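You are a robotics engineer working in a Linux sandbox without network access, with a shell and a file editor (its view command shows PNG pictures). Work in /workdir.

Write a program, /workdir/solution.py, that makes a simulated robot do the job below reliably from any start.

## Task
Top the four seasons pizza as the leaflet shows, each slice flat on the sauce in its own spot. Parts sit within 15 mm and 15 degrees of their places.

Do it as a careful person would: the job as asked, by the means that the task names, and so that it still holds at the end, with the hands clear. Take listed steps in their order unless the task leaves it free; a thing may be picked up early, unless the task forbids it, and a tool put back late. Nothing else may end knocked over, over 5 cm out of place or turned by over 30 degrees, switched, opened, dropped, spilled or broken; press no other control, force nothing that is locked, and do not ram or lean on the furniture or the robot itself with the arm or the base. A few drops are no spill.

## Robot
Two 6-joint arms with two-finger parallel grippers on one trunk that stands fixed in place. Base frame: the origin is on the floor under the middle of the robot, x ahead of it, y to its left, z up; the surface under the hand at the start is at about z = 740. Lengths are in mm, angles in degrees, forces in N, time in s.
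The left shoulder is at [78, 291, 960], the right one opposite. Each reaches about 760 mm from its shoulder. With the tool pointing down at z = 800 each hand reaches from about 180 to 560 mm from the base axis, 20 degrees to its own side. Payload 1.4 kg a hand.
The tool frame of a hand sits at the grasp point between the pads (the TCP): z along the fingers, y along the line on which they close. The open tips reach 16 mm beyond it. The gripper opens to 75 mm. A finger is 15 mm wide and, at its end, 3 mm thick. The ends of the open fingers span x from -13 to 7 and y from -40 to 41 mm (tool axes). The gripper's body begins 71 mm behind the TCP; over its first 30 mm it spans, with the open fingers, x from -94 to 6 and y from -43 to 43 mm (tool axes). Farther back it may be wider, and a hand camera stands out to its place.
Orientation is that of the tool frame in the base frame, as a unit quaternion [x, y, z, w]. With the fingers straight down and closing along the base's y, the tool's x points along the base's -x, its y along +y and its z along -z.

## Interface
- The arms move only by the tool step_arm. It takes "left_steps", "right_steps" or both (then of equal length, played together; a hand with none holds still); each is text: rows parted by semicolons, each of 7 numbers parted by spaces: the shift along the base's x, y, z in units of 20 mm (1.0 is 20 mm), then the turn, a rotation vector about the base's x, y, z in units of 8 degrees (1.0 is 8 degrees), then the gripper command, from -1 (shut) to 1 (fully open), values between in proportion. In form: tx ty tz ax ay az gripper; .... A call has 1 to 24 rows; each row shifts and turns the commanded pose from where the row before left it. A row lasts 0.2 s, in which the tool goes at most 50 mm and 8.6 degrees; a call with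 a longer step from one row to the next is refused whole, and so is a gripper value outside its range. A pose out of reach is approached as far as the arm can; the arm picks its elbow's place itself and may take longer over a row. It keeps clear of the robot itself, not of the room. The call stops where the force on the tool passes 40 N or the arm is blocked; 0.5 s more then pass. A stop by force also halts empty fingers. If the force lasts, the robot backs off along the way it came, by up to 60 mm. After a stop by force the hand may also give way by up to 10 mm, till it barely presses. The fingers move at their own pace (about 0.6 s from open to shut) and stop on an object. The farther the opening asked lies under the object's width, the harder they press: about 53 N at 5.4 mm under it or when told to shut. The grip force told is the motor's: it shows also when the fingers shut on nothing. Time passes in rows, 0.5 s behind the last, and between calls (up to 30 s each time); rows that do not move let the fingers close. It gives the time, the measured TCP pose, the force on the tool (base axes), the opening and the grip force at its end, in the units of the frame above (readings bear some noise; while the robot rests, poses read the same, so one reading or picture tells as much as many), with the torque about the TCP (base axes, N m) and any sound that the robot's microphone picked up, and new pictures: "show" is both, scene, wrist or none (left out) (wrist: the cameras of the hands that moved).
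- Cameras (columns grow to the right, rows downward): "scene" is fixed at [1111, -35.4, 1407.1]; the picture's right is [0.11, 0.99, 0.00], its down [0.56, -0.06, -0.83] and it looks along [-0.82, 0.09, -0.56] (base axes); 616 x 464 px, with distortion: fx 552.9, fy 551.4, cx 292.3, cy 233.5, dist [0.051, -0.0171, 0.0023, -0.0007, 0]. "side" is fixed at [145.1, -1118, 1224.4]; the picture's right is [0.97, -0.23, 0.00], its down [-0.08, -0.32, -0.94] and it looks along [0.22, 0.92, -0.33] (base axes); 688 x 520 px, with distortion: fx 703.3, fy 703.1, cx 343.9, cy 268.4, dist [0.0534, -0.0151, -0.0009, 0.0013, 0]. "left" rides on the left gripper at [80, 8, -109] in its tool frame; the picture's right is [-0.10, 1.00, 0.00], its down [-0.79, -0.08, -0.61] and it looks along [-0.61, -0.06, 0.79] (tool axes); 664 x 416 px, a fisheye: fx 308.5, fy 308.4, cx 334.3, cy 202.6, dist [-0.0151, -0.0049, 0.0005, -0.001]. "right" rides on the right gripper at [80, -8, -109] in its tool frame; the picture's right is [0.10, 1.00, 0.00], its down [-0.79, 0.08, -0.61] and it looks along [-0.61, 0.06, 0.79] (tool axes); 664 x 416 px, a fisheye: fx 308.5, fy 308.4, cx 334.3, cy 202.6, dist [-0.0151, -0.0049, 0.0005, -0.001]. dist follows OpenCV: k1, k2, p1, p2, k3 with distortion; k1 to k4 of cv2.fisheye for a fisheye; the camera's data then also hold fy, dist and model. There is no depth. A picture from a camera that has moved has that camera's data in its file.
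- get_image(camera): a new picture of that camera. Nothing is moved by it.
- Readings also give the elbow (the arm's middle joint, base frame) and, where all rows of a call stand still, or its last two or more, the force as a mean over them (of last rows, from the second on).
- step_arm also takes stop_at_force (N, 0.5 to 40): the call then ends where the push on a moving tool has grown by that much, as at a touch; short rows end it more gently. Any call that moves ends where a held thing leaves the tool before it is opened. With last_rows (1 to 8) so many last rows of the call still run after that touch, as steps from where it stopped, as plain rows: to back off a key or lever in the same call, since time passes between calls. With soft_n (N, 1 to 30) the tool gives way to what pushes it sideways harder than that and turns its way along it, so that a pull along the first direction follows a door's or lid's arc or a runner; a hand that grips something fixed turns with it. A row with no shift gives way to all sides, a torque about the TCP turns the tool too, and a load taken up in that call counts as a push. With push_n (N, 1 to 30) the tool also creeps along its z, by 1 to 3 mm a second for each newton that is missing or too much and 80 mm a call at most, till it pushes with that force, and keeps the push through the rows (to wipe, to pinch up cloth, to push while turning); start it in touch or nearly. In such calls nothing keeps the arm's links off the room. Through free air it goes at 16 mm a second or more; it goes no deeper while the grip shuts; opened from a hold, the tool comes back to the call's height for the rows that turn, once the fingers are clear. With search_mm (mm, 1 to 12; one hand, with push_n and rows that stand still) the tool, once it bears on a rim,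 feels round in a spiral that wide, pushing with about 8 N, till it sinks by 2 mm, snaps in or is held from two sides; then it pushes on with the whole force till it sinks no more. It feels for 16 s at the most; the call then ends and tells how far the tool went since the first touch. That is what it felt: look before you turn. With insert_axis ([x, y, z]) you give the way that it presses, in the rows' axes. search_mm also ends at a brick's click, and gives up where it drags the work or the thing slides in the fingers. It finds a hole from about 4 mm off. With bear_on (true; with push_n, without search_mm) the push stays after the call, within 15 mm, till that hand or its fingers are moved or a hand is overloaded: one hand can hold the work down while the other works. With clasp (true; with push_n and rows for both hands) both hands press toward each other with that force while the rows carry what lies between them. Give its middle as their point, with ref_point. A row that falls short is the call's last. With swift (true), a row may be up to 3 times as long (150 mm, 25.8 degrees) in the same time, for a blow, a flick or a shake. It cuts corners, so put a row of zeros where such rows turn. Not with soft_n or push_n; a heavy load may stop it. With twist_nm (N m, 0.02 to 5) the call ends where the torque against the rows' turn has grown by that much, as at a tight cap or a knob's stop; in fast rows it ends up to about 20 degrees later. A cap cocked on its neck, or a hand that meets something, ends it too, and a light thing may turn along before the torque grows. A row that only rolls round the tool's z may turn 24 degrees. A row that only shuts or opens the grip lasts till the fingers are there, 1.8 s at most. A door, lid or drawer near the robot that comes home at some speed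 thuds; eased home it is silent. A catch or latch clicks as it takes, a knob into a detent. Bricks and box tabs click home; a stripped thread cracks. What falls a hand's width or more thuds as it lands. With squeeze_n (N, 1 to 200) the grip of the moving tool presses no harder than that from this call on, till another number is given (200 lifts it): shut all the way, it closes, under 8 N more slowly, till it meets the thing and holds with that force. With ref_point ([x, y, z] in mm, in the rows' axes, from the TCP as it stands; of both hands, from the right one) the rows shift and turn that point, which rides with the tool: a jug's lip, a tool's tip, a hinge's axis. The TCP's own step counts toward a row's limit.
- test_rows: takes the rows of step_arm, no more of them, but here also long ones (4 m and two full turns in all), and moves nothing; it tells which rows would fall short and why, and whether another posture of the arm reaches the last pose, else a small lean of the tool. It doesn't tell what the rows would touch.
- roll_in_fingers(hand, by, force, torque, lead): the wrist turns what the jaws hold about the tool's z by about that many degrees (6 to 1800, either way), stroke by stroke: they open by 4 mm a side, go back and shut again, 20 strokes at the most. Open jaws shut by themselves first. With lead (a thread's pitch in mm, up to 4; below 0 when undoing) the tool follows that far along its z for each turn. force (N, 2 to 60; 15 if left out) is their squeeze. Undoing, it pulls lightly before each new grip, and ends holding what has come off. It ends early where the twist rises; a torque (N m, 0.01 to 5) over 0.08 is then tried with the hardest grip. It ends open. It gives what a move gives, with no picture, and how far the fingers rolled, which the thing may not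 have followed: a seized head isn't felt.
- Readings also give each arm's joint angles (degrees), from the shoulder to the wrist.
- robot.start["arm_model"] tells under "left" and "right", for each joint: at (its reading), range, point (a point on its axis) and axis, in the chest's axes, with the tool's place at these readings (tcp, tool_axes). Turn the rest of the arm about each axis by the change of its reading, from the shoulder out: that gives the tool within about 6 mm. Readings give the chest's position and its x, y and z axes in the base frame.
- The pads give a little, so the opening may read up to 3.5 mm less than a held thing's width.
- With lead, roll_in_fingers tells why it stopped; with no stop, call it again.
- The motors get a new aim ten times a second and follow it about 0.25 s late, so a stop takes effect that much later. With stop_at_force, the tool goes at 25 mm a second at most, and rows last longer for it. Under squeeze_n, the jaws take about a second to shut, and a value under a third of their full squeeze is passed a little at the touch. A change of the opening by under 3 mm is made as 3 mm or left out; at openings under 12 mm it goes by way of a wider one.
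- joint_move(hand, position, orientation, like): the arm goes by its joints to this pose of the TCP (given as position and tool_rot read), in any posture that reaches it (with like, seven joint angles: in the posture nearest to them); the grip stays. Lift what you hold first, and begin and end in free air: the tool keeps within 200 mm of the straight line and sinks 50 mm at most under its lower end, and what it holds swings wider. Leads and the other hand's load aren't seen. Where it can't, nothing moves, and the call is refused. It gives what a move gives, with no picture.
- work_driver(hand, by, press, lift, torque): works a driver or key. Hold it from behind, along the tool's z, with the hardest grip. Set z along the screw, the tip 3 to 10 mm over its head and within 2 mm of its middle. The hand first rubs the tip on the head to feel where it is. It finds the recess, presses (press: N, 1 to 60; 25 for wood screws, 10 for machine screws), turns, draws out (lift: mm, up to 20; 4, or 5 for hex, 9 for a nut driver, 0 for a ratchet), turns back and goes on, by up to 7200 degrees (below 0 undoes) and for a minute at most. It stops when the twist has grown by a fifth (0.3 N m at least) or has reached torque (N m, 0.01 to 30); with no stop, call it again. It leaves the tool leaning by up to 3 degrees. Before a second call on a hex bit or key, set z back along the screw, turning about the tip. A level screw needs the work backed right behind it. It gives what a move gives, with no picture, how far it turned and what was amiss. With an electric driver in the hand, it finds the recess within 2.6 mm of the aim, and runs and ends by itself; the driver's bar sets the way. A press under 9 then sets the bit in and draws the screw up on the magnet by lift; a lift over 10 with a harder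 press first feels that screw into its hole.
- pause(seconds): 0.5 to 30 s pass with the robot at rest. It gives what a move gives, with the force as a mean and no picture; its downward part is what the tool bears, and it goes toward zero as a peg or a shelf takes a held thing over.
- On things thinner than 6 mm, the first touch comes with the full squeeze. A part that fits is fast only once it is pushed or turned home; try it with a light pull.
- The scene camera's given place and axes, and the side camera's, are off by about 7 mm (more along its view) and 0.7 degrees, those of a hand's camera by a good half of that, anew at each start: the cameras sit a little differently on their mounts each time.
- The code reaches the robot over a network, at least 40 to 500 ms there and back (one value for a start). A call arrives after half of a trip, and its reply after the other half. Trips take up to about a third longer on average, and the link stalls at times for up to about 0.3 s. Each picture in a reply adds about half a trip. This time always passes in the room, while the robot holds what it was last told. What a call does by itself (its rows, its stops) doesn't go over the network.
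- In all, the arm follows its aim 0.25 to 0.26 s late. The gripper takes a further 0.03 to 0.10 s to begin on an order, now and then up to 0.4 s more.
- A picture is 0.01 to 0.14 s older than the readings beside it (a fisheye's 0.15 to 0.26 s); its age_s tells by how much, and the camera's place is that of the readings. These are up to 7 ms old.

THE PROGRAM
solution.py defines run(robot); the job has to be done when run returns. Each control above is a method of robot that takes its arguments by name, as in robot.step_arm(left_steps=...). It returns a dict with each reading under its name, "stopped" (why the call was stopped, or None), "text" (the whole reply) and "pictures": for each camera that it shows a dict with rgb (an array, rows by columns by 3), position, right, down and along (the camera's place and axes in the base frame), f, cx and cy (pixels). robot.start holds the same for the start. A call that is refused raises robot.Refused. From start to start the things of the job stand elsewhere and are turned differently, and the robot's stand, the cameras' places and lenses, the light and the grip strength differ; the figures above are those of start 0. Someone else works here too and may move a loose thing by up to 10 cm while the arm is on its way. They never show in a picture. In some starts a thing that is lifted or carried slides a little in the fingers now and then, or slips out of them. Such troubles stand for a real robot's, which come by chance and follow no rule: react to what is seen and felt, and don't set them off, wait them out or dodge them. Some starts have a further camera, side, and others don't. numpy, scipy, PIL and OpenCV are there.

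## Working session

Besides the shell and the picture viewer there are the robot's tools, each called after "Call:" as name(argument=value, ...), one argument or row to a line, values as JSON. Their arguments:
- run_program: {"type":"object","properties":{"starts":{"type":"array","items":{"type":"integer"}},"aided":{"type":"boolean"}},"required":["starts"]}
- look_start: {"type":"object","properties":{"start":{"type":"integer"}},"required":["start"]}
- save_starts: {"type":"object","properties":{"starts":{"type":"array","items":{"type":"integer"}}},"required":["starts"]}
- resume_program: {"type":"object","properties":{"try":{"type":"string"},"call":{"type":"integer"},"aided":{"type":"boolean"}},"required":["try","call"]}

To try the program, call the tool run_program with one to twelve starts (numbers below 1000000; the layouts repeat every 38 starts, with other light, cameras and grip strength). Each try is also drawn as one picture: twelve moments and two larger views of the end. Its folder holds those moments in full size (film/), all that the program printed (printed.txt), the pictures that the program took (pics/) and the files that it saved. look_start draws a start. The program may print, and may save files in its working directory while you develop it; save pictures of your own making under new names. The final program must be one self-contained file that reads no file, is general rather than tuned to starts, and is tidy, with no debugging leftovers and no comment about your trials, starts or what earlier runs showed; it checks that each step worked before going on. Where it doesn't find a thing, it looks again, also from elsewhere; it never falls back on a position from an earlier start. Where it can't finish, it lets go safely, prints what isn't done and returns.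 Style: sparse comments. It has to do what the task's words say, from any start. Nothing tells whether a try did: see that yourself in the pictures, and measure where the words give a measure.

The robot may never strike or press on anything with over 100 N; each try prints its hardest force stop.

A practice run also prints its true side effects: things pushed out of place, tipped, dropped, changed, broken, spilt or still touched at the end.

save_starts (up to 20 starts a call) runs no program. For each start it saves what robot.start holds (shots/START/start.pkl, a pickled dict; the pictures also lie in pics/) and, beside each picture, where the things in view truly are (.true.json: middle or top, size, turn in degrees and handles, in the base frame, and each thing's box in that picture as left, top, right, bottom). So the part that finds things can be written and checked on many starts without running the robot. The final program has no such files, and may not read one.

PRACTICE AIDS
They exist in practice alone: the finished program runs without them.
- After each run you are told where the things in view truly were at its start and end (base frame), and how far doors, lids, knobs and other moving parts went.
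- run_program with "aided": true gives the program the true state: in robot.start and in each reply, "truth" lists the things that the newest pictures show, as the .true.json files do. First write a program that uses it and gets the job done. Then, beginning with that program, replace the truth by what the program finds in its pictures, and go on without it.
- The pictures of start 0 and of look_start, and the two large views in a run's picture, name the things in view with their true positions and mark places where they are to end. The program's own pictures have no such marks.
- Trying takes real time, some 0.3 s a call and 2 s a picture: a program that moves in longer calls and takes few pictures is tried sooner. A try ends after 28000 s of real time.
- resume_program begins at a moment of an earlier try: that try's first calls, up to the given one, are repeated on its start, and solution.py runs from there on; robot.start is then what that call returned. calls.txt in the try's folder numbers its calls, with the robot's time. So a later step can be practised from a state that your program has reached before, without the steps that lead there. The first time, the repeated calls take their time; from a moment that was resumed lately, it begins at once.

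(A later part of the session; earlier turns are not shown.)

```bash
cd /workdir; cat src/d_shapes.py
```

```text
TABLE, TRAY, BOARD_TOP, SAUCE = 740.0, 744.0, 753.0, 761.0
CLEAR = 792.0  # fingertips at this height carry a slice over the crust and the toppings
WORK_AREA = np.array([[165, -520], [780, 640]])
TRUNK_FRONT, TRUNK_TOP = 178.0, 872.0


def ring_kernel(inner, outer, step):
    ticks = step * np.arange(-int(outer / step), int(outer / step) + 1)
    radii = np.hypot(ticks[:, None], ticks)
    kernel = ((radii >= inner) & (radii <= outer)).astype(np.float32)
    return kernel / kernel.sum()


def mean_over(image, seen, kernel):
    """The kernel's mean of the pixels in sight, and their share."""
    share = cv2.filter2D(seen.astype(np.float32), -1, kernel, borderType=cv2.BORDER_CONSTANT)
    total = cv2.filter2D(image * seen[..., None], -1, kernel, borderType=cv2.BORDER_CONSTANT)
    return total / np.maximum(share, 1e-3)[..., None], share


class Disc:
    """A round thing known by its size and tint. Its frame sits in the middle of its face."""

    blur = 0.5
    turns = (0,)
    within, beyond = 0.85, 1.5
    least_sight, least_support = 0.5, 0.65
    tilt_doubt, sight_range, rise = 2.0, 450, 0

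    def __init__(self, name, radius, face, height, red, blue):
        self.name, self.radius, self.face, self.height = name, radius, face, height
        self.red, self.blue = red, blue
        self.core, self.halo = face - 2, radius + 4
        angles = np.arange(0, 360, 7.5)
        self.footprint = polar(radius, np.arange(0, 360, 5))
        self.points, self.tangents = lifted(polar(face, angles), 0), lifted(polar(1, angles + 90), 0)

    def distance(self, xy):
        return norm(xy) - self.radius

    def outline(self, eye):
        return self.points, self.tangents

    def colour(self, view, pose, scale):
        """The usual colour along the outline, drawn at this scale."""
        pixels = view.project(placed(pose, self.outline(eye_of(view, pose))[0] * [scale, scale, 1]))
        colours = view.sample(pixels)[view.shows(pixels)]
        return np.median(colours, axis=0) if len(colours) else np.zeros(3)

    def falling(self, view, pose):
        face = self.colour(view, pose, self.within)
        return lambda colours: -norm(colours - face)

    def tinted(self, face):
        red, blue, _ = tints(face)
        return (red > self.red[0]) & (red < self.red[1]) & (blue > self.blue[0]) & (blue < self.blue[1])

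    def contrast(self, log_face, log_ground):
        return norm(log_face - log_ground)

    def looks_right(self, view, pose):
        face, ground = (self.colour(view, pose, scale) for scale in (self.within, self.beyond))
        return self.tinted(face) and self.contrast(np.log(face + 6), np.log(ground + 6)) > 0.1

    def patches(self, view, middle, z, span):
        """Places near `middle` with an even patch of this size and tint, the clearest first."""
        step = max(1.5, self.face / 25)
        points, colours, seen = view.from_above(middle, z, span + self.halo, step)
        log = np.log(colours + 6)
        both, share = mean_over(np.dstack([log, (log ** 2).sum(-1)]), seen, ring_kernel(0, self.core, step))
        face, mottle = both[..., :3], np.sqrt(abs(both[..., 3] - (both[..., :3] ** 2).sum(-1)))
        smooth, known = mean_over(log, seen, ring_kernel(0, 1.5 * step, step))
        i, j = np.nonzero(self.tinted(np.exp(face) - 6) & (share > 0.5) & (norm(points - middle) < span))
        di, dj = polar(self.halo / step, np.arange(0, 360, 30)[:, None]).round().astype(int).transpose(2, 0, 1)
        around = np.clip(i + di, 0, len(log) - 1), np.clip(j + dj, 0, len(log) - 1)
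        contrast = np.where(known[around] > 0.9, self.contrast(face[i, j], smooth[around]), 0.25)
        score = np.zeros(seen.shape, np.float32)
        score[i, j] = np.sort(contrast, axis=0)[1:6].mean(0) - 0.5 * mottle[i, j]
        peaks = (score > 0.04) & (score == cv2.dilate(score, np.ones((13, 13))))
        return points[peaks][np.argsort(-score[peaks])]

    def align(self, view, pose, span=10):
        """The shift and turn of a rough pose that give the most contrast along the outline."""
        falling = self.falling(view, pose)
        shifts = lifted(np.mgrid[-span:span + 1:2, -span:span + 1:2].reshape(2, -1).T, 0)
        choices = []
        for turn in self.turns:
            trial = moved(pose, np.r_[0, 0, 0, turn * UP])
            points, tangents = self.outline(eye_of(view, trial))
            inner, outer = (view.project(placed(trial, points + side * np.cross(tangents, UP)) + shifts[:, None])
                            for side in (-2, 2))
            drop = np.clip(falling(view.sample(inner)) - falling(view.sample(outer)), -40, 40)
            score = (drop * view.shows(inner) * view.shows(outer)).sum(1)
            choices.append((score.max(), (trial[0] + shifts[score.argmax()], trial[1])))
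        return max(choices, key=lambda choice: choice[0])[1]

    def measure(self, view, guess, spread=(8, 8, 8, 5, 5, 15), reaches=(7, 4, 3, 2)):
        """The fit from a close guess, or None if the picture doesn't bear it out."""
        fit = Fit(view, self, guess, spread, reaches)
        good = fit.sight > self.least_sight and fit.support > self.least_support
        return fit if good and self.looks_right(view, fit.pose) else None

    def bias(self, view, pose):
        """Covariance of the errors that all points of an outline share."""
        ray = pose[0] - view.pose[0]
        pixel = self.blur * norm(ray) / view.focal[0]
        shift = (0.6 * pixel) ** 2 * (np.eye(3) + np.outer(ray, ray) / self.face ** 2)
        return block_diag(shift, self.tilt_doubt ** 2 * np.eye(3))

    def search(self, view, middle, z, span, tries=4):
        for place in self.patches(view, middle, z, span)[:tries]:
            fit = self.measure(view, self.align(view, (lifted(place, z), np.eye(3))))
            if fit:
                yield fit


class Pale(Disc):
    def contrast(self, log_face, log_ground):
        return (log_face - log_ground)[..., :2].mean(-1)


class Olive(Disc):
    """Dark all over, so its outline takes in the near side down to the foot."""

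    blur = 0.9
    beyond, least_support = 1.7, 0.55

    def outline(self, eye):
        facing = np.cross(self.tangents, UP) @ eye > 0
        return self.points - np.where(facing, self.height - 2, 1.5)[:, None] * UP, self.tangents

    def falling(self, view, pose):
        ground = self.colour(view, pose, self.beyond)
        return lambda colours: np.maximum(ground - colours, 0).max(-1)

    def contrast(self, log_face, log_ground):
        return (log_ground - log_face).max(-1) - 0.2

    def looks_right(self, view, pose):
        rings = polar(np.array([[1.2], [2.4], [6.0]]), np.arange(0, 360, 30))
        light = tints(view.sample(view.project(placed(pose, lifted(rings, 0)))))[2]
        return super().looks_right(view, pose) and light[:2].min() < np.percentile(light[2], 25) - 0.12


class Mushroom(Disc):
    """A half round cap toward its x, on a square stem."""

    turns = range(0, 360, 15)
    within, least_support = 0.3, 0.75
    EDGE, STEM = -3.5, 13.0

    def __init__(self, *sizes):
        super().__init__(*sizes)
        self.core, self.halo = 7.5, 25
        stem, angles = self.STEM, np.linspace(-80, 80, 24)
        runs = [([0, 17], [0, 9]), ([-3, stem / 2], [-11, stem / 2]), ([-stem, 4.5], [-stem, -4.5]),
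                ([-11, -stem / 2], [-3, -stem / 2]), ([0, -9], [0, -17])]
        points = np.vstack([polar(self.face, angles)] + [np.linspace(a, b, 5) for a, b in runs])
        tangents = np.vstack([polar(1, angles + 90)] + [[unit(np.subtract(b, a))] * 5 for a, b in runs])
        self.points, self.tangents = lifted(points + [self.EDGE, 0], 0), lifted(tangents, 0)
        corners = [[-stem, stem / 2], [-stem, -stem / 2]]
        self.footprint = np.vstack([polar(self.radius, np.arange(-90, 91, 5)), corners]) + [self.EDGE, 0]

    def distance(self, xy):
        xy = xy - [self.EDGE, 0]
        cap = np.maximum(norm(xy) - self.radius, -xy[..., 0])
        return np.minimum(cap, abs(xy + [self.STEM / 2, 0]).max(-1) - self.STEM / 2)


class Base(Disc):
    """The pizza base, seen by the foot of its crust, whose waves tell how it is turned."""

    least_sight, least_support = 0.25, 0.5
    within, beyond = 0.97, 1.1
    tilt_doubt, sight_range, rise = 0.3, 480, 9

    def __init__(self, *sizes):
        super().__init__(*sizes)
        self.halo, angles = 115, np.arange(0, 360, 3.0)
        self.points = lifted(polar(self.face + self.waves(angles), angles), 0)
        self.tangents = unit(np.roll(self.points, -1, 0) - np.roll(self.points, 1, 0))

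    @staticmethod
    def waves(degrees):
        a = np.radians(degrees)
        return 0.65 * np.cos(5 * a) - 0.25 * np.cos(11 * a) + 0.42 * np.sin(11 * a)

    def distance(self, xy):
        return abs(norm(xy) - 116) - 9.5

    def outline(self, eye):
        bare = np.cross(self.tangents, UP) @ eye - self.face < 0.35 * eye[2]
        bare[::20] |= ~bare.any()
        return self.points[bare], self.tangents[bare]

    def falling(self, view, pose):
        return lambda colours: colours @ np.array([0.7, -1.5, 0.5])

    def align(self, view, pose, span=10):
        pose = Fit(view, self, super().align(view, pose, span), [15, 15, 20, 5, 5, 0.1], (14, 9, 6, 4)).pose
        points, tangents = self.outline(eye_of(view, pose))
        angles = bearing(points)
        circle = [placed(pose, lifted(polar(self.face + more, angles), 0)) for more in (0, 1)]
        found, normals, trust = view.edges(circle[0], tangents @ pose[1].T, self.falling(view, pose), 4)
        pixels = view.project(circle[0])
        scale = ((view.project(circle[1]) - pixels) * normals).sum(1)
        turns = np.arange(0, 360, 2.0)
        misses = ((found - pixels) * normals).sum(1) - scale * self.waves(angles - turns[:, None])
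        smooth = np.c_[scale, polar(scale, angles), polar(scale, 2 * angles)] * trust[:, None]
        misses = misses * trust - misses * trust @ np.linalg.pinv(smooth).T @ smooth.T
        cost = np.log1p((misses / 0.5) ** 2).sum(1)
        return moved(pose, np.r_[0, 0, 0, turns[cost.argmin()] * UP])


class Board(Disc):
    """Mostly hidden under the base, so that only an arc of it shows."""

    blur = 1.0
    least_sight, least_support = 0.2, 0.6
    within, beyond, tilt_doubt = 0.97, 1.05, 1.0

    def falling(self, view, pose):
        return lambda colours: colours[..., 0] - colours[..., 2]

    def patches(self, view, middle, z, span):
        points, colours, seen = view.from_above(middle, z, span + self.face + 15, 3.0)
        wood = np.where(self.tinted(colours), 1.0, -1.0) * seen
        kernel = ring_kernel(self.face - 15, self.face, 3.0)
        inner = cv2.filter2D(wood, -1, kernel, borderType=cv2.BORDER_CONSTANT)
        kernel = ring_kernel(self.face + 1, self.face + 15, 3.0)
        outer = cv2.filter2D(wood, -1, kernel, borderType=cv2.BORDER_CONSTANT)
        score = (inner - np.maximum(outer, -inner)) * (norm(points - middle) < span) * (inner > 0)
        return points.reshape(-1, 2)[[score.argmax()]]

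    def measure(self, view, guess):
        return super().measure(view, guess, (12, 12, 6, 1, 1, 1), (10, 6, 4, 3))


BASE = Base("base", 125, 105.6, 8, (0.35, 1.6), (-0.4, 0.3))
BOARD = Board("board", 136, 136, 13, (0.15, 0.55), (-0.9, -0.17))
MOZZARELLA = Pale("mozzarella", 23, 22.4, 13, (-0.1, 0.15), (-0.2, 0.1))
TOMATO = Disc("tomato", 20, 19.1, 11, (0.33, 1.4), (-0.5, 0.2))
MUSHROOM = Mushroom("mushroom", 20, 18.4, 11, (0.0, 0.3), (-0.5, -0.05))
COURGETTE = Pale("courgette", 18, 15.5, 11, (-0.25, 0.05), (-0.8, -0.1))
OLIVE = Olive("olive", 9.3, 8.8, 11, (-0.15, 0.45), (-0.2, 0.3))

# The leaflet's steps in their order, with the places it shows: distance and bearing from the
# middle of the base, 0 degrees being up in the leaflet and straight ahead of the robot.
LEAFLET = [(MOZZARELLA, [(0, 0)]),
           (TOMATO, [(47.5, 45), (83.5, 64), (83.5, 26)]),
           (MUSHROOM, [(46.2, -46.6), (82.7, -65.1), (81.9, -26.6)]),
           (COURGETTE, [(47.5, -135), (83.5, -116), (83.5, -154)]),
           (OLIVE, [(49.5, 135), (84, 112), (84, 135), (84, 158)])]
LEAFLET_UP = 90.0  # in the frame of the base's waves
```

```bash
cd /workdir; cat src/e_world.py src/f_hand.py
```

```text
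class Thing:
    def __init__(self, shape, pose):
        self.shape, self.pose = shape, pose
        self.view = self.fit = None
        self.misses = self.failures = 0

    @property
    def xy(self):
        return self.pose[0][:2]

    @property
    def yaw(self):
        return bearing(self.pose[1][:, 0])

    @property
    def floor(self):
        return self.pose[0][2] - self.shape.height

    def distance(self, xy):
        return self.shape.distance(turned(xy - self.xy, -self.yaw))

    def hull(self):
        rim = self.shape.footprint
        return placed(self.pose, np.vstack([lifted(rim, self.shape.rise), lifted(rim, -self.shape.height)]))

    def room_to_rims(self, xy):
        """How far points are from straight edges near the thing, such as a tray's rim."""
        view, middle = self.view, self.fit.pose[0]
        blind = view.free.copy()
        cv2.fillConvexPoly(blind, cv2.convexHull(view.project(self.hull() - self.pose[0] + middle)
                                                 .round().astype(np.int32)), 0)
        angles, offsets = np.arange(0, 360, 3), np.arange(self.shape.radius - 3, self.shape.radius + 25)
        grid = (polar(offsets, angles[:, None])[:, :, None]
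                + polar(np.arange(-45, 46, 3), angles[:, None] + 90)[:, None])
        ray = middle - view.pose[0]
        foot = middle - ray / ray[2] * (middle[2] - self.pose[0][2])
        pixels = view.project(lifted(foot[:2] + grid, self.floor + 5))
        light, seen = tints(view.sample(pixels))[2], view.sample(pixels, cv2.erode(blind, np.ones((7, 7)))) > 0
        seen = seen[:, 2:] & seen[:, :-2]
        steps = np.clip(light[:, 2:] - light[:, :-2], -0.2, 0.2) * seen
        rows, columns = np.nonzero(abs(steps.sum(-1)) > 0.075 * np.maximum(seen.sum(-1), 20))
        return np.min(offsets[columns + 1] - (xy - self.xy) @ polar(1, angles[rows]).T, axis=-1, initial=30)


class World:
    """One Kalman filter over both arms' errors and the poses of all things on the table."""

    def __init__(self):
        self.errors = np.tile(Arm.ERROR_MEAN, 2)
        self.doubt = np.diag(np.tile(Arm.ERROR_SPREAD, 2) ** 2)
        self.things = []

    def all_of(self, shape):
        return [thing for thing in self.things if thing.shape is shape]

    @property
    def base(self):
        return next(iter(self.all_of(BASE)), None)

    def toppings(self):
        """The slices that lie on the base."""
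        base = self.base
        return [thing for thing in self.things if base and thing.shape not in (BASE, BOARD)
                and norm(thing.xy - base.xy) < BASE.radius and thing.floor > BOARD_TOP]

    def room(self, xy, z, without=None):
        """How far points at height z are from the things that reach above them."""
        tall = [thing for thing in self.things if thing is not without and thing.pose[0][2] + thing.shape.rise > z]
        return np.min([np.full(xy.shape[:-1], 30.0)] + [thing.distance(xy) for thing in tall], axis=0)

    def slots(self, thing):
        return len(self.errors) + 6 * self.things.index(thing) + np.arange(6)

    def add(self, thing, spread):
        self.things.append(thing)
        self.doubt = block_diag(self.doubt, np.diag(np.square(spread)))

    def forget(self, thing):
        slots = self.slots(thing)
        self.doubt = np.delete(np.delete(self.doubt, slots, 0), slots, 1)
        self.things.remove(thing)

    def forget_base(self):
        for thing in self.toppings() + self.all_of(BASE):
            self.forget(thing)

    def loosen(self, thing, spread):
        self.doubt[self.slots(thing), self.slots(thing)] += np.square(spread)

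    def drift(self, hand, degrees):
        """What is left of an arm's error belongs to its posture, and fades as that changes."""
        kept, slots = 0.98 * np.exp(-degrees / 25), hand.slots[-6:]
        self.errors[slots] *= kept
        self.doubt[slots] *= kept
        self.doubt[:, slots] *= kept
        self.doubt[slots, slots] += (1 - kept ** 2) * Arm.ERROR_SPREAD[-6:] ** 2

    def sensitivity(self, hand, thing):
        """How the thing's pose, as the camera sees it, changes with the filter's state."""
        carry = np.eye(6)
        carry[:3, 3:] = np.radians(np.cross(np.eye(3), thing.pose[0] - hand.view.pose[0])).T
        H = np.zeros((6, len(self.doubt)))
        H[:, self.slots(thing)] = np.eye(6)
        H[:, hand.slots] = -carry @ hand.camera_slopes
        return H

    def absorb(self, hand, thing, fit):
        """Takes in a sighting, unless it is too far from what was expected."""
        values, axes = np.linalg.eigh(fit.information)
        axes, values = axes.T[values > 2e-3], values[values > 2e-3]
        miss = axes @ step_between(thing.pose, fit.pose) - axes @ fit.pull / values
        noise = np.diag(1 / values) + axes @ thing.shape.bias(hand.view, fit.pose) @ axes.T
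        H = axes @ self.sensitivity(hand, thing)
        S = H @ self.doubt @ H.T + noise
        if miss @ np.linalg.solve(S, miss) > 22:
            return False
        gain = np.linalg.solve(S, H @ self.doubt).T
        self.doubt -= gain @ S @ gain.T
        step = gain @ miss
        self.errors += step[:len(self.errors)]
        for other in self.things:
            other.pose = moved(other.pose, step[self.slots(other)])
        thing.view, thing.fit, thing.misses = hand.view, fit, 0
        hand.view.pose = joined(hand.pose(), hand.mount)
        return True

    def levels(self, shape, xy):
        """The heights at which a face may lie there, the likeliest first, with their spread and tilt."""
        if shape is BASE:
            return [(SAUCE + 0.3, 0.8, 0.7), (SAUCE, 5, 4)]
        if shape is BOARD:
            return [(BOARD_TOP, 0.5, 0.2)]
        top, base = shape.height, self.base
        if base and norm(xy - base.xy) < BASE.face:
            return [(SAUCE + top, 0.6, 0.7), (SAUCE + top + 6, 4, 12)]
        flat = (TABLE + 2 + top, 2.5, 0.7) if shape is TOMATO else (TRAY + top, 1.0, 0.7)
        return [flat, (BOARD_TOP + top, 8, 12)]

    def admit(self, hand, thing, fit):
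        ray = fit.pose[0] - hand.view.pose[0]
        for z, spread, tilt in self.levels(thing.shape, fit.pose[0][:2]):
            thing.pose = (hand.view.pose[0] + ray * (z - hand.view.pose[0][2]) / ray[2],
                          spin(UP * np.radians(bearing(fit.pose[1][:, 0]))))
            self.add(thing, [30, 30, spread, tilt, tilt, 30])
            if self.absorb(hand, thing, fit):
                return True
            self.forget(thing)
        return False

    def track(self, hand, thing):
        view, shape = hand.view, thing.shape
        outline = placed(thing.pose, shape.outline(eye_of(view, thing.pose))[0])
        sight, distance = view.shows(view.project(outline)).mean(), norm(thing.pose[0] - view.pose[0])
        if sight < shape.least_sight or distance > shape.sight_range:
            return
        H = self.sensitivity(hand, thing)[:3]
        doubt = np.sqrt(np.trace(H @ self.doubt @ H.T))
        fit = shape.measure(view, thing.pose) if doubt < 6 else None
        if not fit:
            fit = next(shape.search(view, thing.xy, thing.pose[0][2], 12 + 3 * doubt, 2), None)
            fit = fit and (shape.measure(view, (fit.pose[0], thing.pose[1])) or fit)
        if fit and self.absorb(hand, thing, fit):
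            return
        if fit and shape is BASE:
            if norm(step_between(thing.pose, fit.pose)) < 6:
                for other in self.toppings() + [thing]:
                    self.loosen(other, [3, 3, 0.3, 0.3, 0.3, 2])
            if not self.absorb(hand, thing, fit):
                self.forget_base()
        elif fit:
            self.forget(thing)
            self.admit(hand, thing, fit)
        elif sight > shape.least_sight + 0.25 and distance < 0.75 * shape.sight_range:
            thing.misses += 1
            if thing.misses > 1 or not shape.looks_right(view, thing.pose):
                self.forget_base() if shape is BASE else self.forget(thing)

    def discover(self, hand, shape, count):
        """Looks over the whole picture for things of a kind, till `count` of them are known."""
        view, base = hand.view, self.base
        ahead = view.pose[0][:2] + 160 * unit(view.pose[1][:2, 2])
        areas = [(ahead, TRAY + shape.height, 380)]
        if shape is BASE:
            areas = [(ahead, SAUCE, 300)]
        elif shape is BOARD:
            areas = [(base.xy, BOARD_TOP, 170)] if base else []
        elif base:
            areas.append((base.xy, SAUCE + shape.height, BASE.radius))
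        for middle, z, span in areas:
            if len(self.all_of(shape)) >= count:
                return
            for fit in shape.search(view, middle, z, span, count + 6):
                place = fit.pose[0]
                taken = [thing for thing in self.things if thing.shape is shape and norm(thing.xy - place[:2]) < 25]
                on_table = (WORK_AREA[0] < place[:2]).all() and (place[:2] < WORK_AREA[1]).all()
                plain = fit.sight > shape.least_sight + 0.2 and norm(place - view.pose[0]) < shape.sight_range
                if on_table and plain and not taken and len(self.all_of(shape)) < count:
                    self.admit(hand, Thing(shape, fit.pose), fit)

    def observe(self, hand):
        for thing in self.things:
            self.loosen(thing, [0.1, 0.1, 0.03, 0.02, 0.02, 0.05])
        view = hand.view
        slices = [thing for thing in self.things if thing.shape not in (BASE, BOARD)]
        for thing in self.all_of(BASE) + sorted(slices, key=lambda thing: norm(thing.pose[0] - view.pose[0])):
            if thing in self.things:
                self.track(hand, thing)
        self.discover(hand, BASE, 1)
        for shape, places in LEAFLET:
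            self.discover(hand, shape, len(places) - (hand.held is not None and hand.held.shape is shape))
        if self.base:
            free = view.free.copy()
            view.cover(self.base.hull(), 3)
            for board in self.all_of(BOARD):
                self.track(hand, board)
            self.discover(hand, BOARD, 1)
            view.free = free


def tool_pose(stance):
    """A stance is x and y between the pads, z of the fingertips, yaw and pitch."""
    R = attitude(*stance[3:])
    return stance[:3] - np.r_[(R @ PAD)[:2], min(R[2] @ NEAR_TIP, R[2] @ FAR_TIP)], R


class Hand:
    """One arm, steered by where its fingers truly are."""

    SQUEEZE = 4.0

    def __init__(self, robot, side, world):
        self.robot, self.side, self.world = robot, side, world
        self.arm = Arm(robot.start, side)
        self.slots = np.arange(36) + 36 * (side == "right")
        self.outward = 1 if side == "left" else -1
        self.q, self.slack = self.arm.rest, np.zeros(6)
        self.read(robot.start)
        self.command, self.opening = self.reading, self.width
        t, R = self.reading
        self.stance = np.r_[t + R @ PAD, bearing(R[:, 1]) - 90, np.degrees(np.arcsin(R[2, 0] * -1))]
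        picture = robot.start["pictures"][side]
        axes = Rotation.from_matrix(np.array([picture[key] for key in ("right", "down", "along")]).T)
        self.mount = self.nominal = joined(inverted(self.reading), (picture["position"], axes.as_matrix()))
        self.mount_fits = []
        self.held = self.hold = self.view = self.camera_slopes = None

    def read(self, reply):
        def value(name):
            return reply[f"{self.side}_{name}"]

        self.reading = np.array(value("position")), Rotation.from_quat(value("tool_rot")).as_matrix()
        self.width, self.squeeze = value("width"), value("finger_force")
        q = np.radians(value("joint angles"))[self.arm.joints]
        turn = np.degrees(q - self.q)
        self.q, self.slack = q, np.where(abs(turn) > 0.15, np.sign(turn), self.slack)
        self.world.drift(self, norm(turn))

    def pose(self, change=0):
        true = self.arm.true_pose(self.q, self.slack, self.world.errors[self.slots] + change)
        return moved(self.reading, step_between(self.arm.forward(self.q)[:2], true))

    def heading(self, xy):
        return bearing(xy - self.arm.foot[:2])

    def solve(self, stance):
        """Joint readings for a stance; None if out of reach or if the camera would meet the trunk."""
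        goal = tool_pose(stance)
        camera = placed(goal, CAMERA_MIDDLE)
        if (camera[0] < TRUNK_FRONT and camera[2] < TRUNK_TOP) or abs(wrap(stance[3] - self.heading(stance[:2]))) > 100:
            return None
        return self.arm.inverse(goal, self.world.errors[self.slots])

    def send(self, poses, still=0):
        """Commands a row of poses, then rests. False if the robot stopped on the way."""
        rows = []
        for pose in poses + [poses[-1] if poses else self.command] * still:
            step = step_between(self.command, pose) / [20, 20, 20, 8, 8, 8]
            rows.append(" ".join(f"{value:.4f}" for value in [*step, min(self.opening / 37.5 - 1, 1)]))
            self.command = pose
        for first in range(0, len(rows), 24):
            reply = self.robot.step_arm(**{f"{self.side}_steps": ";".join(rows[first:first + 24])},
                                        squeeze_n=self.SQUEEZE)
            self.read(reply)
            if reply["stopped"]:
                self.command = self.reading
                t, R = self.pose()
                self.stance[3] += wrap(bearing(R[:, 1]) - 90 - self.stance[3])
                self.stance[4] = np.degrees(np.arcsin(-R[2, 0]))
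                self.stance[:3] += t - tool_pose(self.stance)[0]
                return False
        return True

    def move(self, *stances, pace=40, still=0):
        poses, command = [], self.command
        for stance in stances:
            start, end = self.stance, np.array(stance, float)
            end[3] = self.heading(end[:2]) + wrap(end[3] - self.heading(end[:2]))
            effort = max(norm(end[:3] - start[:3]) / pace, norm(end[3:] - start[3:]) / 7)
            before = after = step_between(tool_pose(start), command)
            q = self.solve(end) if effort * pace > 45 else None
            if q is not None:
                after = step_between(tool_pose(end), self.arm.forward(q)[:2])
            count = int(effort) + 3
            speeds = np.minimum(np.minimum(np.arange(count) + 1, count - np.arange(count)), 3)
            for part in np.cumsum(speeds) / speeds.sum():
                poses.append(moved(tool_pose(start + part * (end - start)), before + part * (after - before)))
            self.stance, command = end, poses[-1]
        return self.send(poses, still)

    def miss(self):
        return step_between(self.pose(), tool_pose(self.stance))

    def settle(self, within=0.8):
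        """Works the command against the joints' friction till the fingers are at the stance."""
        for _ in range(8):
            miss = self.miss()
            miss[3:] *= norm(miss[3:]) > 0.8
            if norm(miss[:3]) < within and not miss[3:].any():
                break
            command = moved(self.command, miss * min(1, 12 / norm(miss)))
            if norm(command[0] - self.reading[0]) > 9 + norm(miss[:3]) or not self.send([command]):
                break
        return norm(self.miss()[:3])

    def shift(self, stance, within=0.8):
        """A short, slow and exact move. Gives the distance that is left."""
        if norm(stance - self.stance) > 1 and not self.move(stance, pace=15):
            return np.inf
        self.stance = np.array(stance, float)
        self.stance[3] = self.heading(stance[:2]) + wrap(stance[3] - self.heading(stance[:2]))
        return self.settle(within)

    def rise(self, z, pace=40):
        return self.stance[2] > z - 1 or self.move(np.r_[self.stance[:2], z, self.stance[3:]], pace=pace)

    def travel(self, stance):
        self.rise(min(stance[2], CLEAR))
        return self.move(stance, pace=25 if self.held else 40, still=1)

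    def open(self, opening):
        self.opening = min(opening, 75)
        for _ in range(4):
            if abs(self.width - self.opening) > 1.6:
                self.send([], still=2)

    def shut(self):
        """Closes gently. Gives the width of what is held."""
        self.opening = 0
        for _ in range(6):
            before = self.width
            self.send([], still=3)
            if self.squeeze > 0.4 * self.SQUEEZE and abs(self.width - before) < 0.5:
                break
        return self.width

    def look(self, picture=None):
        picture = picture or self.robot.get_image(camera=self.side)["pictures"][self.side]
        if len(self.mount_fits) < 5 and self.width > 60 and not self.held:
            fit = Fingers(self.width).locate(View(picture, self.nominal))
            if fit.support > 0.75:
                self.mount_fits.append(step_between(self.nominal, joined(inverted(fit.pose), self.nominal)))
                self.mount = moved(self.nominal, np.median(self.mount_fits, axis=0))
        tool = self.pose()
        view = self.view = View(picture, joined(tool, self.mount))
        view.cover_gripper(tool, self.width)
        self.camera_slopes = 100 * np.array([step_between(view.pose, joined(self.pose(change), self.mount))
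                                             for change in 0.01 * np.eye(36)]).T
        if self.held:
            self.check_hold(view, tool)
        self.world.observe(self)

    def check_hold(self, view, tool):
        """Measures how the held slice sits between the fingers."""
        thing = self.held
        thing.pose = joined(tool, self.hold)
        fit = (thing.shape.measure(view, thing.pose, (2, 2, 1.2, 4, 4, 6))
               or thing.shape.measure(view, thing.shape.align(view, thing.pose), (8, 8, 5, 15, 15, 15)))
        if fit:
            thing.pose, thing.view = fit.pose, view
            self.hold = joined(inverted(tool), fit.pose)
        view.cover(thing.hull(), 3)
```

```bash
cd /workdir; cat src/g_job.py src/z_dev.py
```

```text
TURNS = np.arange(-180, 180, 10.0)
PITCHES = (14, 20, 26, 31, 36, 40)


def crowding(gap, wanted):
    return np.maximum(wanted - gap, 0) ** 2


class Grip:
    """A slice between the pads, with the hand turned by `turn` against it."""

    def __init__(self, shape, turn):
        outline = turned(shape.footprint, -turn)
        low, high = outline[outline[:, 1].argmin()], outline[outline[:, 1].argmax()]
        self.turn, self.middle, self.width = turn, turned((low + high) / 2, turn), high[1] - low[1]
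        self.skew = abs(high[0] - low[0])

    def fingers(self, play):
        """Points of the fingertips in the slice's frame, opened by `play` a side."""
        points = [[x, side * (self.width / 2 + y)] for x in (-8, -2, 4, 10) for y in (0, play + 3) for side in (1, -1)]
        return self.middle + turned(points, self.turn)

    def stance(self, xy, yaw, z, pitch):
        return np.r_[xy + turned(self.middle, yaw), z, yaw + self.turn, pitch]


class Spot:
    """A place of the leaflet, which goes with the base."""

    def __init__(self, world, shape, offset):
        self.world, self.shape, self.offset = world, shape, offset

    @property
    def yaw(self):
        return self.world.base.yaw + LEAFLET_UP

    @property
    def xy(self):
        return self.world.base.xy + turned(self.offset, self.yaw)

    def holds(self, thing):
        flat = abs(thing.floor - self.world.base.pose[0][2]) < 3.5 and thing.pose[1][2, 2] > np.cos(np.radians(7))
        upright = thing.shape is not MUSHROOM or abs(wrap(thing.yaw - self.yaw)) < 9
        return thing.shape is self.shape and norm(thing.xy - self.xy) < 10.5 and flat and upright

    def filled(self):
        return self.world.base is not None and any(map(self.holds, self.world.things))


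class Job:
    def __init__(self, robot):
        self.world = World()
        self.hands = [Hand(robot, side, self.world) for side in ("left", "right")]
        self.spots = [Spot(self.world, shape, polar(*place)) for shape, places in LEAFLET for place in places]
        self.busy = list(self.hands)

    def use(self, hand):
        """Parks the other hand out of the way."""
        for other in self.busy:
            if other is not hand:
                other.rise(880)
                other.travel([290, 440 * other.outward, 940, 0, 0])
        self.busy = [hand]
        return hand

    def nearest_hands(self, xy):
        return sorted(self.hands, key=lambda hand: norm(xy - hand.arm.foot[:2]) - 60 * (hand in self.busy))

    def look_from(self, hand, stance):
        if hand.solve(np.array(stance, float)) is None:
            return False
        self.use(hand).rise(CLEAR)
        hand.opening = hand.opening if hand.held else 75
        hand.travel(stance)
        hand.look()
        return True

    def search(self, hands, found):
        """Looks over the table, ever more closely, till `found` says so."""
        rounds = [[(280, 260, 870, 0), (420, 300, 860, 8), (520, 330, 850, 20)],
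                  [(300, 450, 850, 0), (450, 450, 840, 14), (450, 130, 850, 14), (280, 80, 850, 0)],
                  [(x, y, 830, 14 + (x > 400) * 10) for y in (440, 300, 160, 20) for x in (310, 400, 490)]]
        for places in rounds:
            for hand in hands:
                for x, y, z, pitch in places:
                    if found():
                        return True
                    y *= hand.outward
                    self.look_from(hand, [x, y, z, hand.heading(np.array([x, y])) / 2, pitch])
        return found()

    def look_at_base(self, hand, xy, slant=0):
        """A picture of the whole base from above."""
        yaw = hand.heading(xy) + slant
        for back, z, pitch in ((55, 865, 10), (70, 855, 14), (90, 850, 20), (110, 845, 26), (140, 845, 32)):
            if self.look_from(hand, [*xy - polar(back, yaw), z, yaw, pitch]):
                return True
        return False

    def find_base(self, near, hands):
        """Takes the base's pose afresh, from close by."""
        for slant in (0, 30, -30):
            for hand in hands:
                self.world.forget_base()
                if self.look_at_base(hand, near, slant) and self.world.base:
                    if norm(self.world.base.xy - near) < 45:
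                        return True
                    near = self.world.base.xy
            if not self.world.base and self.search(hands, lambda: self.world.base):
                near = self.world.base.xy
        return self.world.base is not None

    def seat(self):
        """Where the base is to lie: the middle of its board, as nearly as the arms' reach allows."""
        middle = (self.world.all_of(BOARD) or [self.world.base])[0].xy
        places = middle + np.mgrid[-90:91:3, -90:91:3].reshape(2, -1).T
        reach = [norm(places + spot.offset - self.hands[spot.shape not in (TOMATO, MUSHROOM)].arm.foot[:2])
                 for spot in self.spots]
        return places[(norm(places - middle) + 10 * np.maximum(np.max(reach, axis=0) - 635, 0)).argmin()]

    def plan_stroke(self, seat):
        """The best way to slide the base by its crust: a hand and its stances.

        Drawn sideways by the crust, the base turns about a point PIVOT beyond its middle.
        """
        base, pivot = self.world.base, 80
        to_turn = wrap(-LEAFLET_UP - base.yaw)
        side, turn, pull = np.mgrid[0:360:10, -50:51:2.5, -50:101:4].reshape(3, -1)

        def middle(part, i=slice(None)):
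            half = side[i] + part * turn[i] / 2
            swing = 2 * pivot * np.sin(np.radians(part * turn[i] / 2))
            return base.xy + polar(part * pull[i], half) + polar(swing, half + 90)

        off = norm(middle(1) - seat)
        cost = abs(to_turn - turn) + 0.6 * off + 3 * np.maximum(off - 40, 0) + 0.05 * np.maximum(-pull, 0)
        best = [np.flatnonzero(side == one)[np.argsort(cost[side == one])[[0, 30, 120]]] for one in np.unique(side)]
        plans = []
        for i in np.ravel(best):
            parts = np.linspace(0, 1, 4)
            path = middle(parts, i) + polar(115, side[i] + parts * turn[i])
            z = placed(base.pose, lifted(polar(105, side[i] - base.yaw), 0))[2] + 1.5
            inner = base.xy + polar(96, side[i] + np.array([-5, 0, 5]))
            if self.world.room(inner, z, base).min() < 4 or path[:, 0].max() > seat[0] + 140:
                continue
            for hand in self.hands:
                yaws = side[i] + parts * turn[i] + 90
                yaws += 180 * (abs(wrap(yaws.mean() - hand.heading(path.mean(0)))) > 90)
                plans += [(cost[i] + 0.1 * pitch + 2 * (hand not in self.busy), hand,
                           np.c_[lifted(path, z), yaws, [pitch] * 4]) for pitch in PITCHES[::2]]
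        for _, hand, stances in sorted(plans, key=lambda plan: plan[0]):
            if all(hand.solve(stance) is not None for stance in stances[[0, 3, 1]]):
                return hand, stances
        return None

    def stroke(self, hand, stances):
        """Pinches the crust and slides the base. Gives where its middle should now be."""
        base = self.world.base
        before, above = base.pose, UP[[0, 1, 2, 0, 0]] * 25
        self.use(hand).rise(CLEAR)
        hand.opening = 38
        hand.travel(stances[0] + above)
        hand.open(38)
        hand.look()
        if base not in self.world.things or norm(base.xy - before[0][:2]) > 12:
            return base.xy
        stances = stances + np.r_[base.pose[0] - before[0], 0, 0]
        end = base.xy
        hand.shift(stances[0] + above / 2, 1.5)
        if hand.shift(stances[0], 1.2) < 4 and 9 < hand.shut() < 25:
            hand.move(*stances[1:], pace=12)
            end = stances[-1, :2] + turned(base.xy - stances[0, :2], stances[-1, 3] - stances[0, 3])
        hand.open(38)
        hand.rise(CLEAR, pace=20)
        return end

    def seat_base(self):
        """Slides and turns the base till it lies on its board the way up that the leaflet shows."""
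        for _ in range(14):
            base = self.world.base
            if not base:
                return False
            seat = self.seat()
            if norm(base.xy - seat) < 9 and abs(wrap(base.yaw + LEAFLET_UP)) < 4:
                return True
            plan = self.plan_stroke(seat)
            if not plan:
                return False
            near = self.stroke(*plan)
            self.find_base(near, self.nearest_hands(near))
        return False

    def pick_costs(self, thing, grips):
        points = thing.xy + turned(np.array([grip.fingers(4) for grip in grips]), thing.yaw)
        room = self.world.room(points, thing.floor + 3, thing)
        if thing not in self.world.toppings() and thing.fit:
            room = np.minimum(room, thing.room_to_rims(points))
        return crowding(room.min(-1), 5) + [3 * crowding(-grip.skew, -4) for grip in grips]

    def place_costs(self, spot, grips, without=None):
        """For each grip: how crowded the best place round the spot is, and that place."""
        shifts = np.mgrid[-6:6.1:1.5, -6:6.1:1.5].reshape(2, -1).T
        places = spot.xy + shifts[norm(shifts) < 6.5]
        outline = places[:, None] + turned(spot.shape.footprint, spot.yaw)
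        cost = 2 * crowding(self.world.room(outline, SAUCE + 3, without).min(-1), 6)
        cost += 0.25 * norm(places - spot.xy) ** 2
        for other in self.spots:
            if other is not spot and not other.filled():
                cost += 0.5 * crowding(other.shape.distance(turned(outline - other.xy, -other.yaw)).min(-1), 8)
        fingers = turned(np.array([grip.fingers(2) for grip in grips]), spot.yaw)
        cost = cost + crowding(self.world.room(places[:, None] + fingers[:, None], SAUCE + 3, without).min(-1), 4)
        return cost.min(1), places[cost.argmin(1)]

    def reach_costs(self, hand, grips, costs, xy, yaw, z, pitch):
        stances = [grip.stance(xy, yaw, z, pitch) for grip in grips]
        return costs + [np.inf if cost > 900 or hand.solve(stance) is None
                        else (wrap(stance[3] - hand.heading(xy)) / 40) ** 2 for stance, cost in zip(stances, costs)]

    def plan_transfer(self, thing, spot, hands, pitches=PITCHES):
        """The hand, pitch and grips that best take a slice to a spot."""
        grips = [Grip(thing.shape, turn) for turn in TURNS]
        picking, placing = self.pick_costs(thing, grips), self.place_costs(spot, grips, thing)[0]
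        picking = picking + [40 * (abs(wrap(2 * (grip.turn + thing.yaw - yaw))) < 50) for grip in grips for yaw in [thing.failed_yaw]] if thing.failures else picking
        twist = abs(wrap(TURNS[:, None] - TURNS)) * (thing.shape is MUSHROOM)
        best = (np.inf, None)
        for hand in hands:
            for pitch in pitches:
                if 0.4 * pitch + picking.min() + placing.min() > best[0] - 2:
                    break
                cost = (self.reach_costs(hand, grips, picking, thing.xy, thing.yaw, thing.floor + 3, pitch)[:, None]
                        + self.reach_costs(hand, grips, placing, spot.xy, spot.yaw, SAUCE + 3, pitch)
                        + 0.4 * pitch + np.where(twist > 0, 300 + 5 * twist, 0))
                i, j = np.unravel_index(cost.argmin(), cost.shape)
                if cost[i, j] < best[0]:
                    best = cost[i, j], (hand, pitch, grips[i], grips[j])
        return best[1]

    def pick(self, thing, spot):
        """Takes up a slice. Gives the hand and the grip to set it down with, or None."""
        hands, plan = self.nearest_hands(thing.xy), None
        for _ in range(4):
            last, plan = plan, self.plan_transfer(thing, spot, hands)
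            if not plan:
                thing.failures += 1
                return None
            hand, pitch, grip, _ = plan
            if last and last[0] is hand and last[1] == pitch and last[2].turn == grip.turn:
                break
            hands = [hand]
            self.use(hand).rise(CLEAR)
            hand.opening = grip.width + 10
            hand.travel(grip.stance(thing.xy, thing.yaw, max(thing.floor + 35, CLEAR - 10), pitch))
            hand.look()
            if thing not in self.world.things or not self.world.base:
                return None
        hand.open(grip.width + 9)
        hand.shift(grip.stance(thing.xy, thing.yaw, thing.pose[0][2] + 3, pitch))
        hand.look()
        if thing not in self.world.things or thing.view is not hand.view:
            thing.failures, thing.failed_yaw = thing.failures + 1, hand.stance[3]
            return None
        hand.shift(grip.stance(thing.xy, thing.yaw, thing.pose[0][2] + 3, pitch))
        if hand.shift(grip.stance(thing.xy, thing.yaw, thing.floor + 2.5, pitch)) < 3 and abs(hand.shut() - grip.width) < 5:
            t, R = joined(inverted(hand.pose()), thing.pose)
            t[1] = turned(-grip.middle, -grip.turn)[1]
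            hand.held, hand.hold = thing, (t, R)
            self.world.forget(thing)
            if hand.rise(CLEAR, pace=15) and abs(hand.width - grip.width) < 6:
                return hand, plan[3]
            hand.held = None
        thing.failures, thing.failed_yaw = thing.failures + 1, hand.stance[3]
        hand.open(grip.width + 9)
        hand.rise(CLEAR, pace=20)
        hand.look()
        return None

    def landing(self, hand, xy, yaw, pitch):
        """The stance that stands the held slice on the sauce at xy."""
        base, shape = self.world.base, hand.held.shape
        stance = np.r_[0, 0, 0, yaw, pitch]
        pose = joined(tool_pose(stance), hand.hold)
        lowest = placed(pose, lifted(shape.footprint, -shape.height))[:, 2].min()
        sauce = placed(base.pose, lifted(turned(xy - base.xy, -base.yaw), 0))[2]
        return stance + np.r_[xy - pose[0][:2], sauce + max(0.3 - lowest, 1), 0, 0]

    def place(self, hand, grip, spot):
        """Carries the held slice to its spot and lets it go there."""
        thing, pitch, width = hand.held, hand.stance[4], hand.width
        in_hand = wrap(hand.stance[3] - bearing(joined(tool_pose(hand.stance), hand.hold)[1][:, 0]))

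        def goal():
            yaw = spot.yaw + grip.turn
            if thing.shape is MUSHROOM:
                turn = wrap(hand.stance[3] - bearing(joined(tool_pose(hand.stance), hand.hold)[1][:, 0]))
                yaw += wrap(turn - in_hand)
            return self.landing(hand, self.place_costs(spot, [grip])[1][0], yaw, pitch)

        def holding():
            return abs(hand.width - width) < 5

        above = UP[[0, 1, 2, 0, 0]] * 16
        hand.travel(np.r_[goal()[:2], CLEAR, goal()[3:]])
        for _ in range(3):
            if not holding() or not self.world.base:
                break
            aim = goal()
            hand.shift(aim + above)
            hand.look()
            if holding() and self.world.base and norm(goal() - aim) < 6:
                hand.shift(goal() + above)
                hand.shift(goal(), 1.2)
                if holding():
                    thing.pose = joined(hand.pose(), hand.hold)
                    hand.open(width + 5)
                    hand.rise(CLEAR, pace=12)
                    hand.held = None
                    yaw = thing.yaw if thing.shape is MUSHROOM else 0
                    thing.pose = lifted(thing.xy, self.world.base.pose[0][2] + thing.shape.height), spin(UP * np.radians(yaw))
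                    self.world.add(thing, [2.5, 2.5, 0.5, 0.7, 0.7, 4])
                    hand.opening = 75
                    hand.open(75)
                    hand.look()
                    return True
        hand.held = None
        return False

    def work(self):
        world = self.world
        for hand in self.hands:
            for x, y, z, pitch in ((280, 260, 870, 0), (420, 300, 860, 8)):
                self.look_from(hand, [x, y * hand.outward, z, 0, pitch])
        if not self.search(self.hands, lambda: world.base):
            return
        self.find_base(world.base.xy, self.nearest_hands(world.base.xy))
        self.seat_base()
        for _ in range(24):
            if not world.base:
                return
            spot = next((spot for spot in self.spots if not spot.filled()), None)
            if not spot:
                break

            def spare():
                return [thing for thing in world.all_of(spot.shape) if not any(one.holds(thing) for one in self.spots)]

            if not self.search(self.hands[::1 if spot.shape in (TOMATO, MUSHROOM) else -1], spare):
                return
            thing = min(spare(), key=lambda thing: norm(thing.xy - spot.xy) + 300 * thing.failures)
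            taken = self.pick(thing, spot)
            if taken:
                self.place(*taken, spot)


def run(robot):
    job = Job(robot)
    job.work()
    job.use(None)
    missing = [spot.shape.name for spot in job.spots if not spot.filled()]
    print("Not done: " + ", ".join(missing) if missing else "The pizza is topped.")


# ---- development harness (not in the final program)
import pickle, traceback, functools, time as _time
_run = run
_log, _calls, _truth, _lines = [], [], {}, []
def _say(*a):
    _lines.append(' '.join(str(x) for x in a))
class _Proxy:
    def __init__(s, r):
        s._r, s.Refused = r, r.Refused
        s.start = s._note('start', {}, r.start)
    def _note(s, name, kw, reply):
        _log.append((name, kw, reply))
        if reply.get('stopped'): _say('   STOP', len(_log) - 1, reply['stopped'][:90])
        return {k: v for k, v in reply.items() if k != 'truth'}
    def __getattr__(s, name):
        return lambda **kw: s._note(name, kw, getattr(s._r, name)(**kw))
def _fmt(x):
    if isinstance(x, dict): return ''
    if isinstance(x, Hand): return x.side[0].upper()
    if isinstance(x, Thing): return x.shape.name[:4] + str(np.round(x.pose[0]).astype(int).tolist())
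    if isinstance(x, Spot): return 'spot' + str(np.round(x.offset).astype(int).tolist())
    if isinstance(x, Grip): return 'g%d' % x.turn
    if isinstance(x, (np.ndarray, float)): return str(np.round(x, 1).tolist()).replace(' ', '')
    if isinstance(x, (list, tuple)): return '(' + ' '.join(map(_fmt, x)) + ')'
    return getattr(x, 'name', None) or ('f' if callable(x) else str(x))
def _trace(cls, name, extra=None):
    f = getattr(cls, name)
    def g(s, *a, **k):
        n, args = len(_log), _fmt(a); out = f(s, *a, **k)
        _say(n, name, args, '->', _fmt(out), extra(s, *a) if extra else '', '+%d' % (len(_log) - n))
        return out
    setattr(cls, name, g)
def _errs(hand, *a):
    T = _log[-1][2].get('truth') or []; out = []; w = hand.world
    for t in w.things + ([hand.held] if hand.held else []):
        if t.view is not hand.view:
            if t.misses or t is hand.held: out.append(t.shape.name[:3] + '-miss')
            continue
        c = [x for x in T if t.shape.name in x['name']]
        if not c: out.append(t.shape.name[:3]); continue
        x = min(c, key=lambda x: norm(t.xy - x['centre'][:2])); d = t.xy - x['centre'][:2]
        z = t.pose[0][2] - (x['foot_top_z'][1] - 9 * (t.shape is BASE))
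        out.append('%s%s(%.0f,%.0f,%.0f%s)' % ('H' * (t is hand.held), t.shape.name[:3], *d, z, ',%.0f' % wrap(t.yaw - x['yaw'] - 90 * (t.shape is MUSHROOM)) if t.shape in (BASE, MUSHROOM) else ''))
    return hand.side[0].upper() + ' ' + ' '.join(out)
for _n in ('stroke', 'seat_base', 'plan_transfer', 'pick', 'place', 'find_base', 'seat'): _trace(Job, _n)
_trace(Hand, 'look', _errs); _trace(Hand, 'shut'); _trace(Hand, 'shift'); _trace(World, 'forget_base')
def _verdict():
    T = next((r['truth'] for _, _, r in _log[::-1] if r.get('truth')), None)
    if not T: return 'no truth'
    b = [t for t in T if t['name'] == 'pizza base']
    if not b: return 'no base'
    b = b[0]; out = []; worst = 0
    for shape, places in LEAFLET:
        c = [t for t in T if shape.name in t['name']]
        for p in places:
            xy = b['centre'][:2] + turned(polar(*p), b['yaw'] + 90)
            t = min(c, key=lambda t: norm(xy - t['centre'][:2]), default=None)
            if t is None: out.append('none'); worst = 99; continue
            d = norm(xy - t['centre'][:2]); dz = t['foot_top_z'][0] - 761; a = wrap(t['yaw'] - b['yaw']) * (shape is MUSHROOM)
            out.append('%.0f' % d + ('z%d' % dz if abs(dz) > 1 else '') + ('t%d' % t['tilt'] if t['tilt'] > 2 else '') + ('/%d' % a if shape is MUSHROOM else ''))
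            worst = max(worst, d, abs(a), t['tilt'], 5 * abs(dz))
    return ('OK ' if worst < 15 else 'FAIL ') + ' '.join(out) + ' yaw %d' % b['yaw']
def run(robot):
    t0 = _time.time(); p = _Proxy(robot)
    try: _run(p)
    except Exception: _say(traceback.format_exc()); print(traceback.format_exc()[-600:])
    finally:
        if 'truth' in robot.start: p.get_image(camera='scene')
        print(_verdict(), 'calls', len(_log), 'pics', sum(n == 'get_image' for n, _, _ in _log), 'real %.0f' % (_time.time() - t0))
        open('trace.txt', 'w').write('\n'.join(_lines) + '\n' + _verdict() + '\n')
        pickle.dump(_log, open('log.pkl', 'wb'))
```

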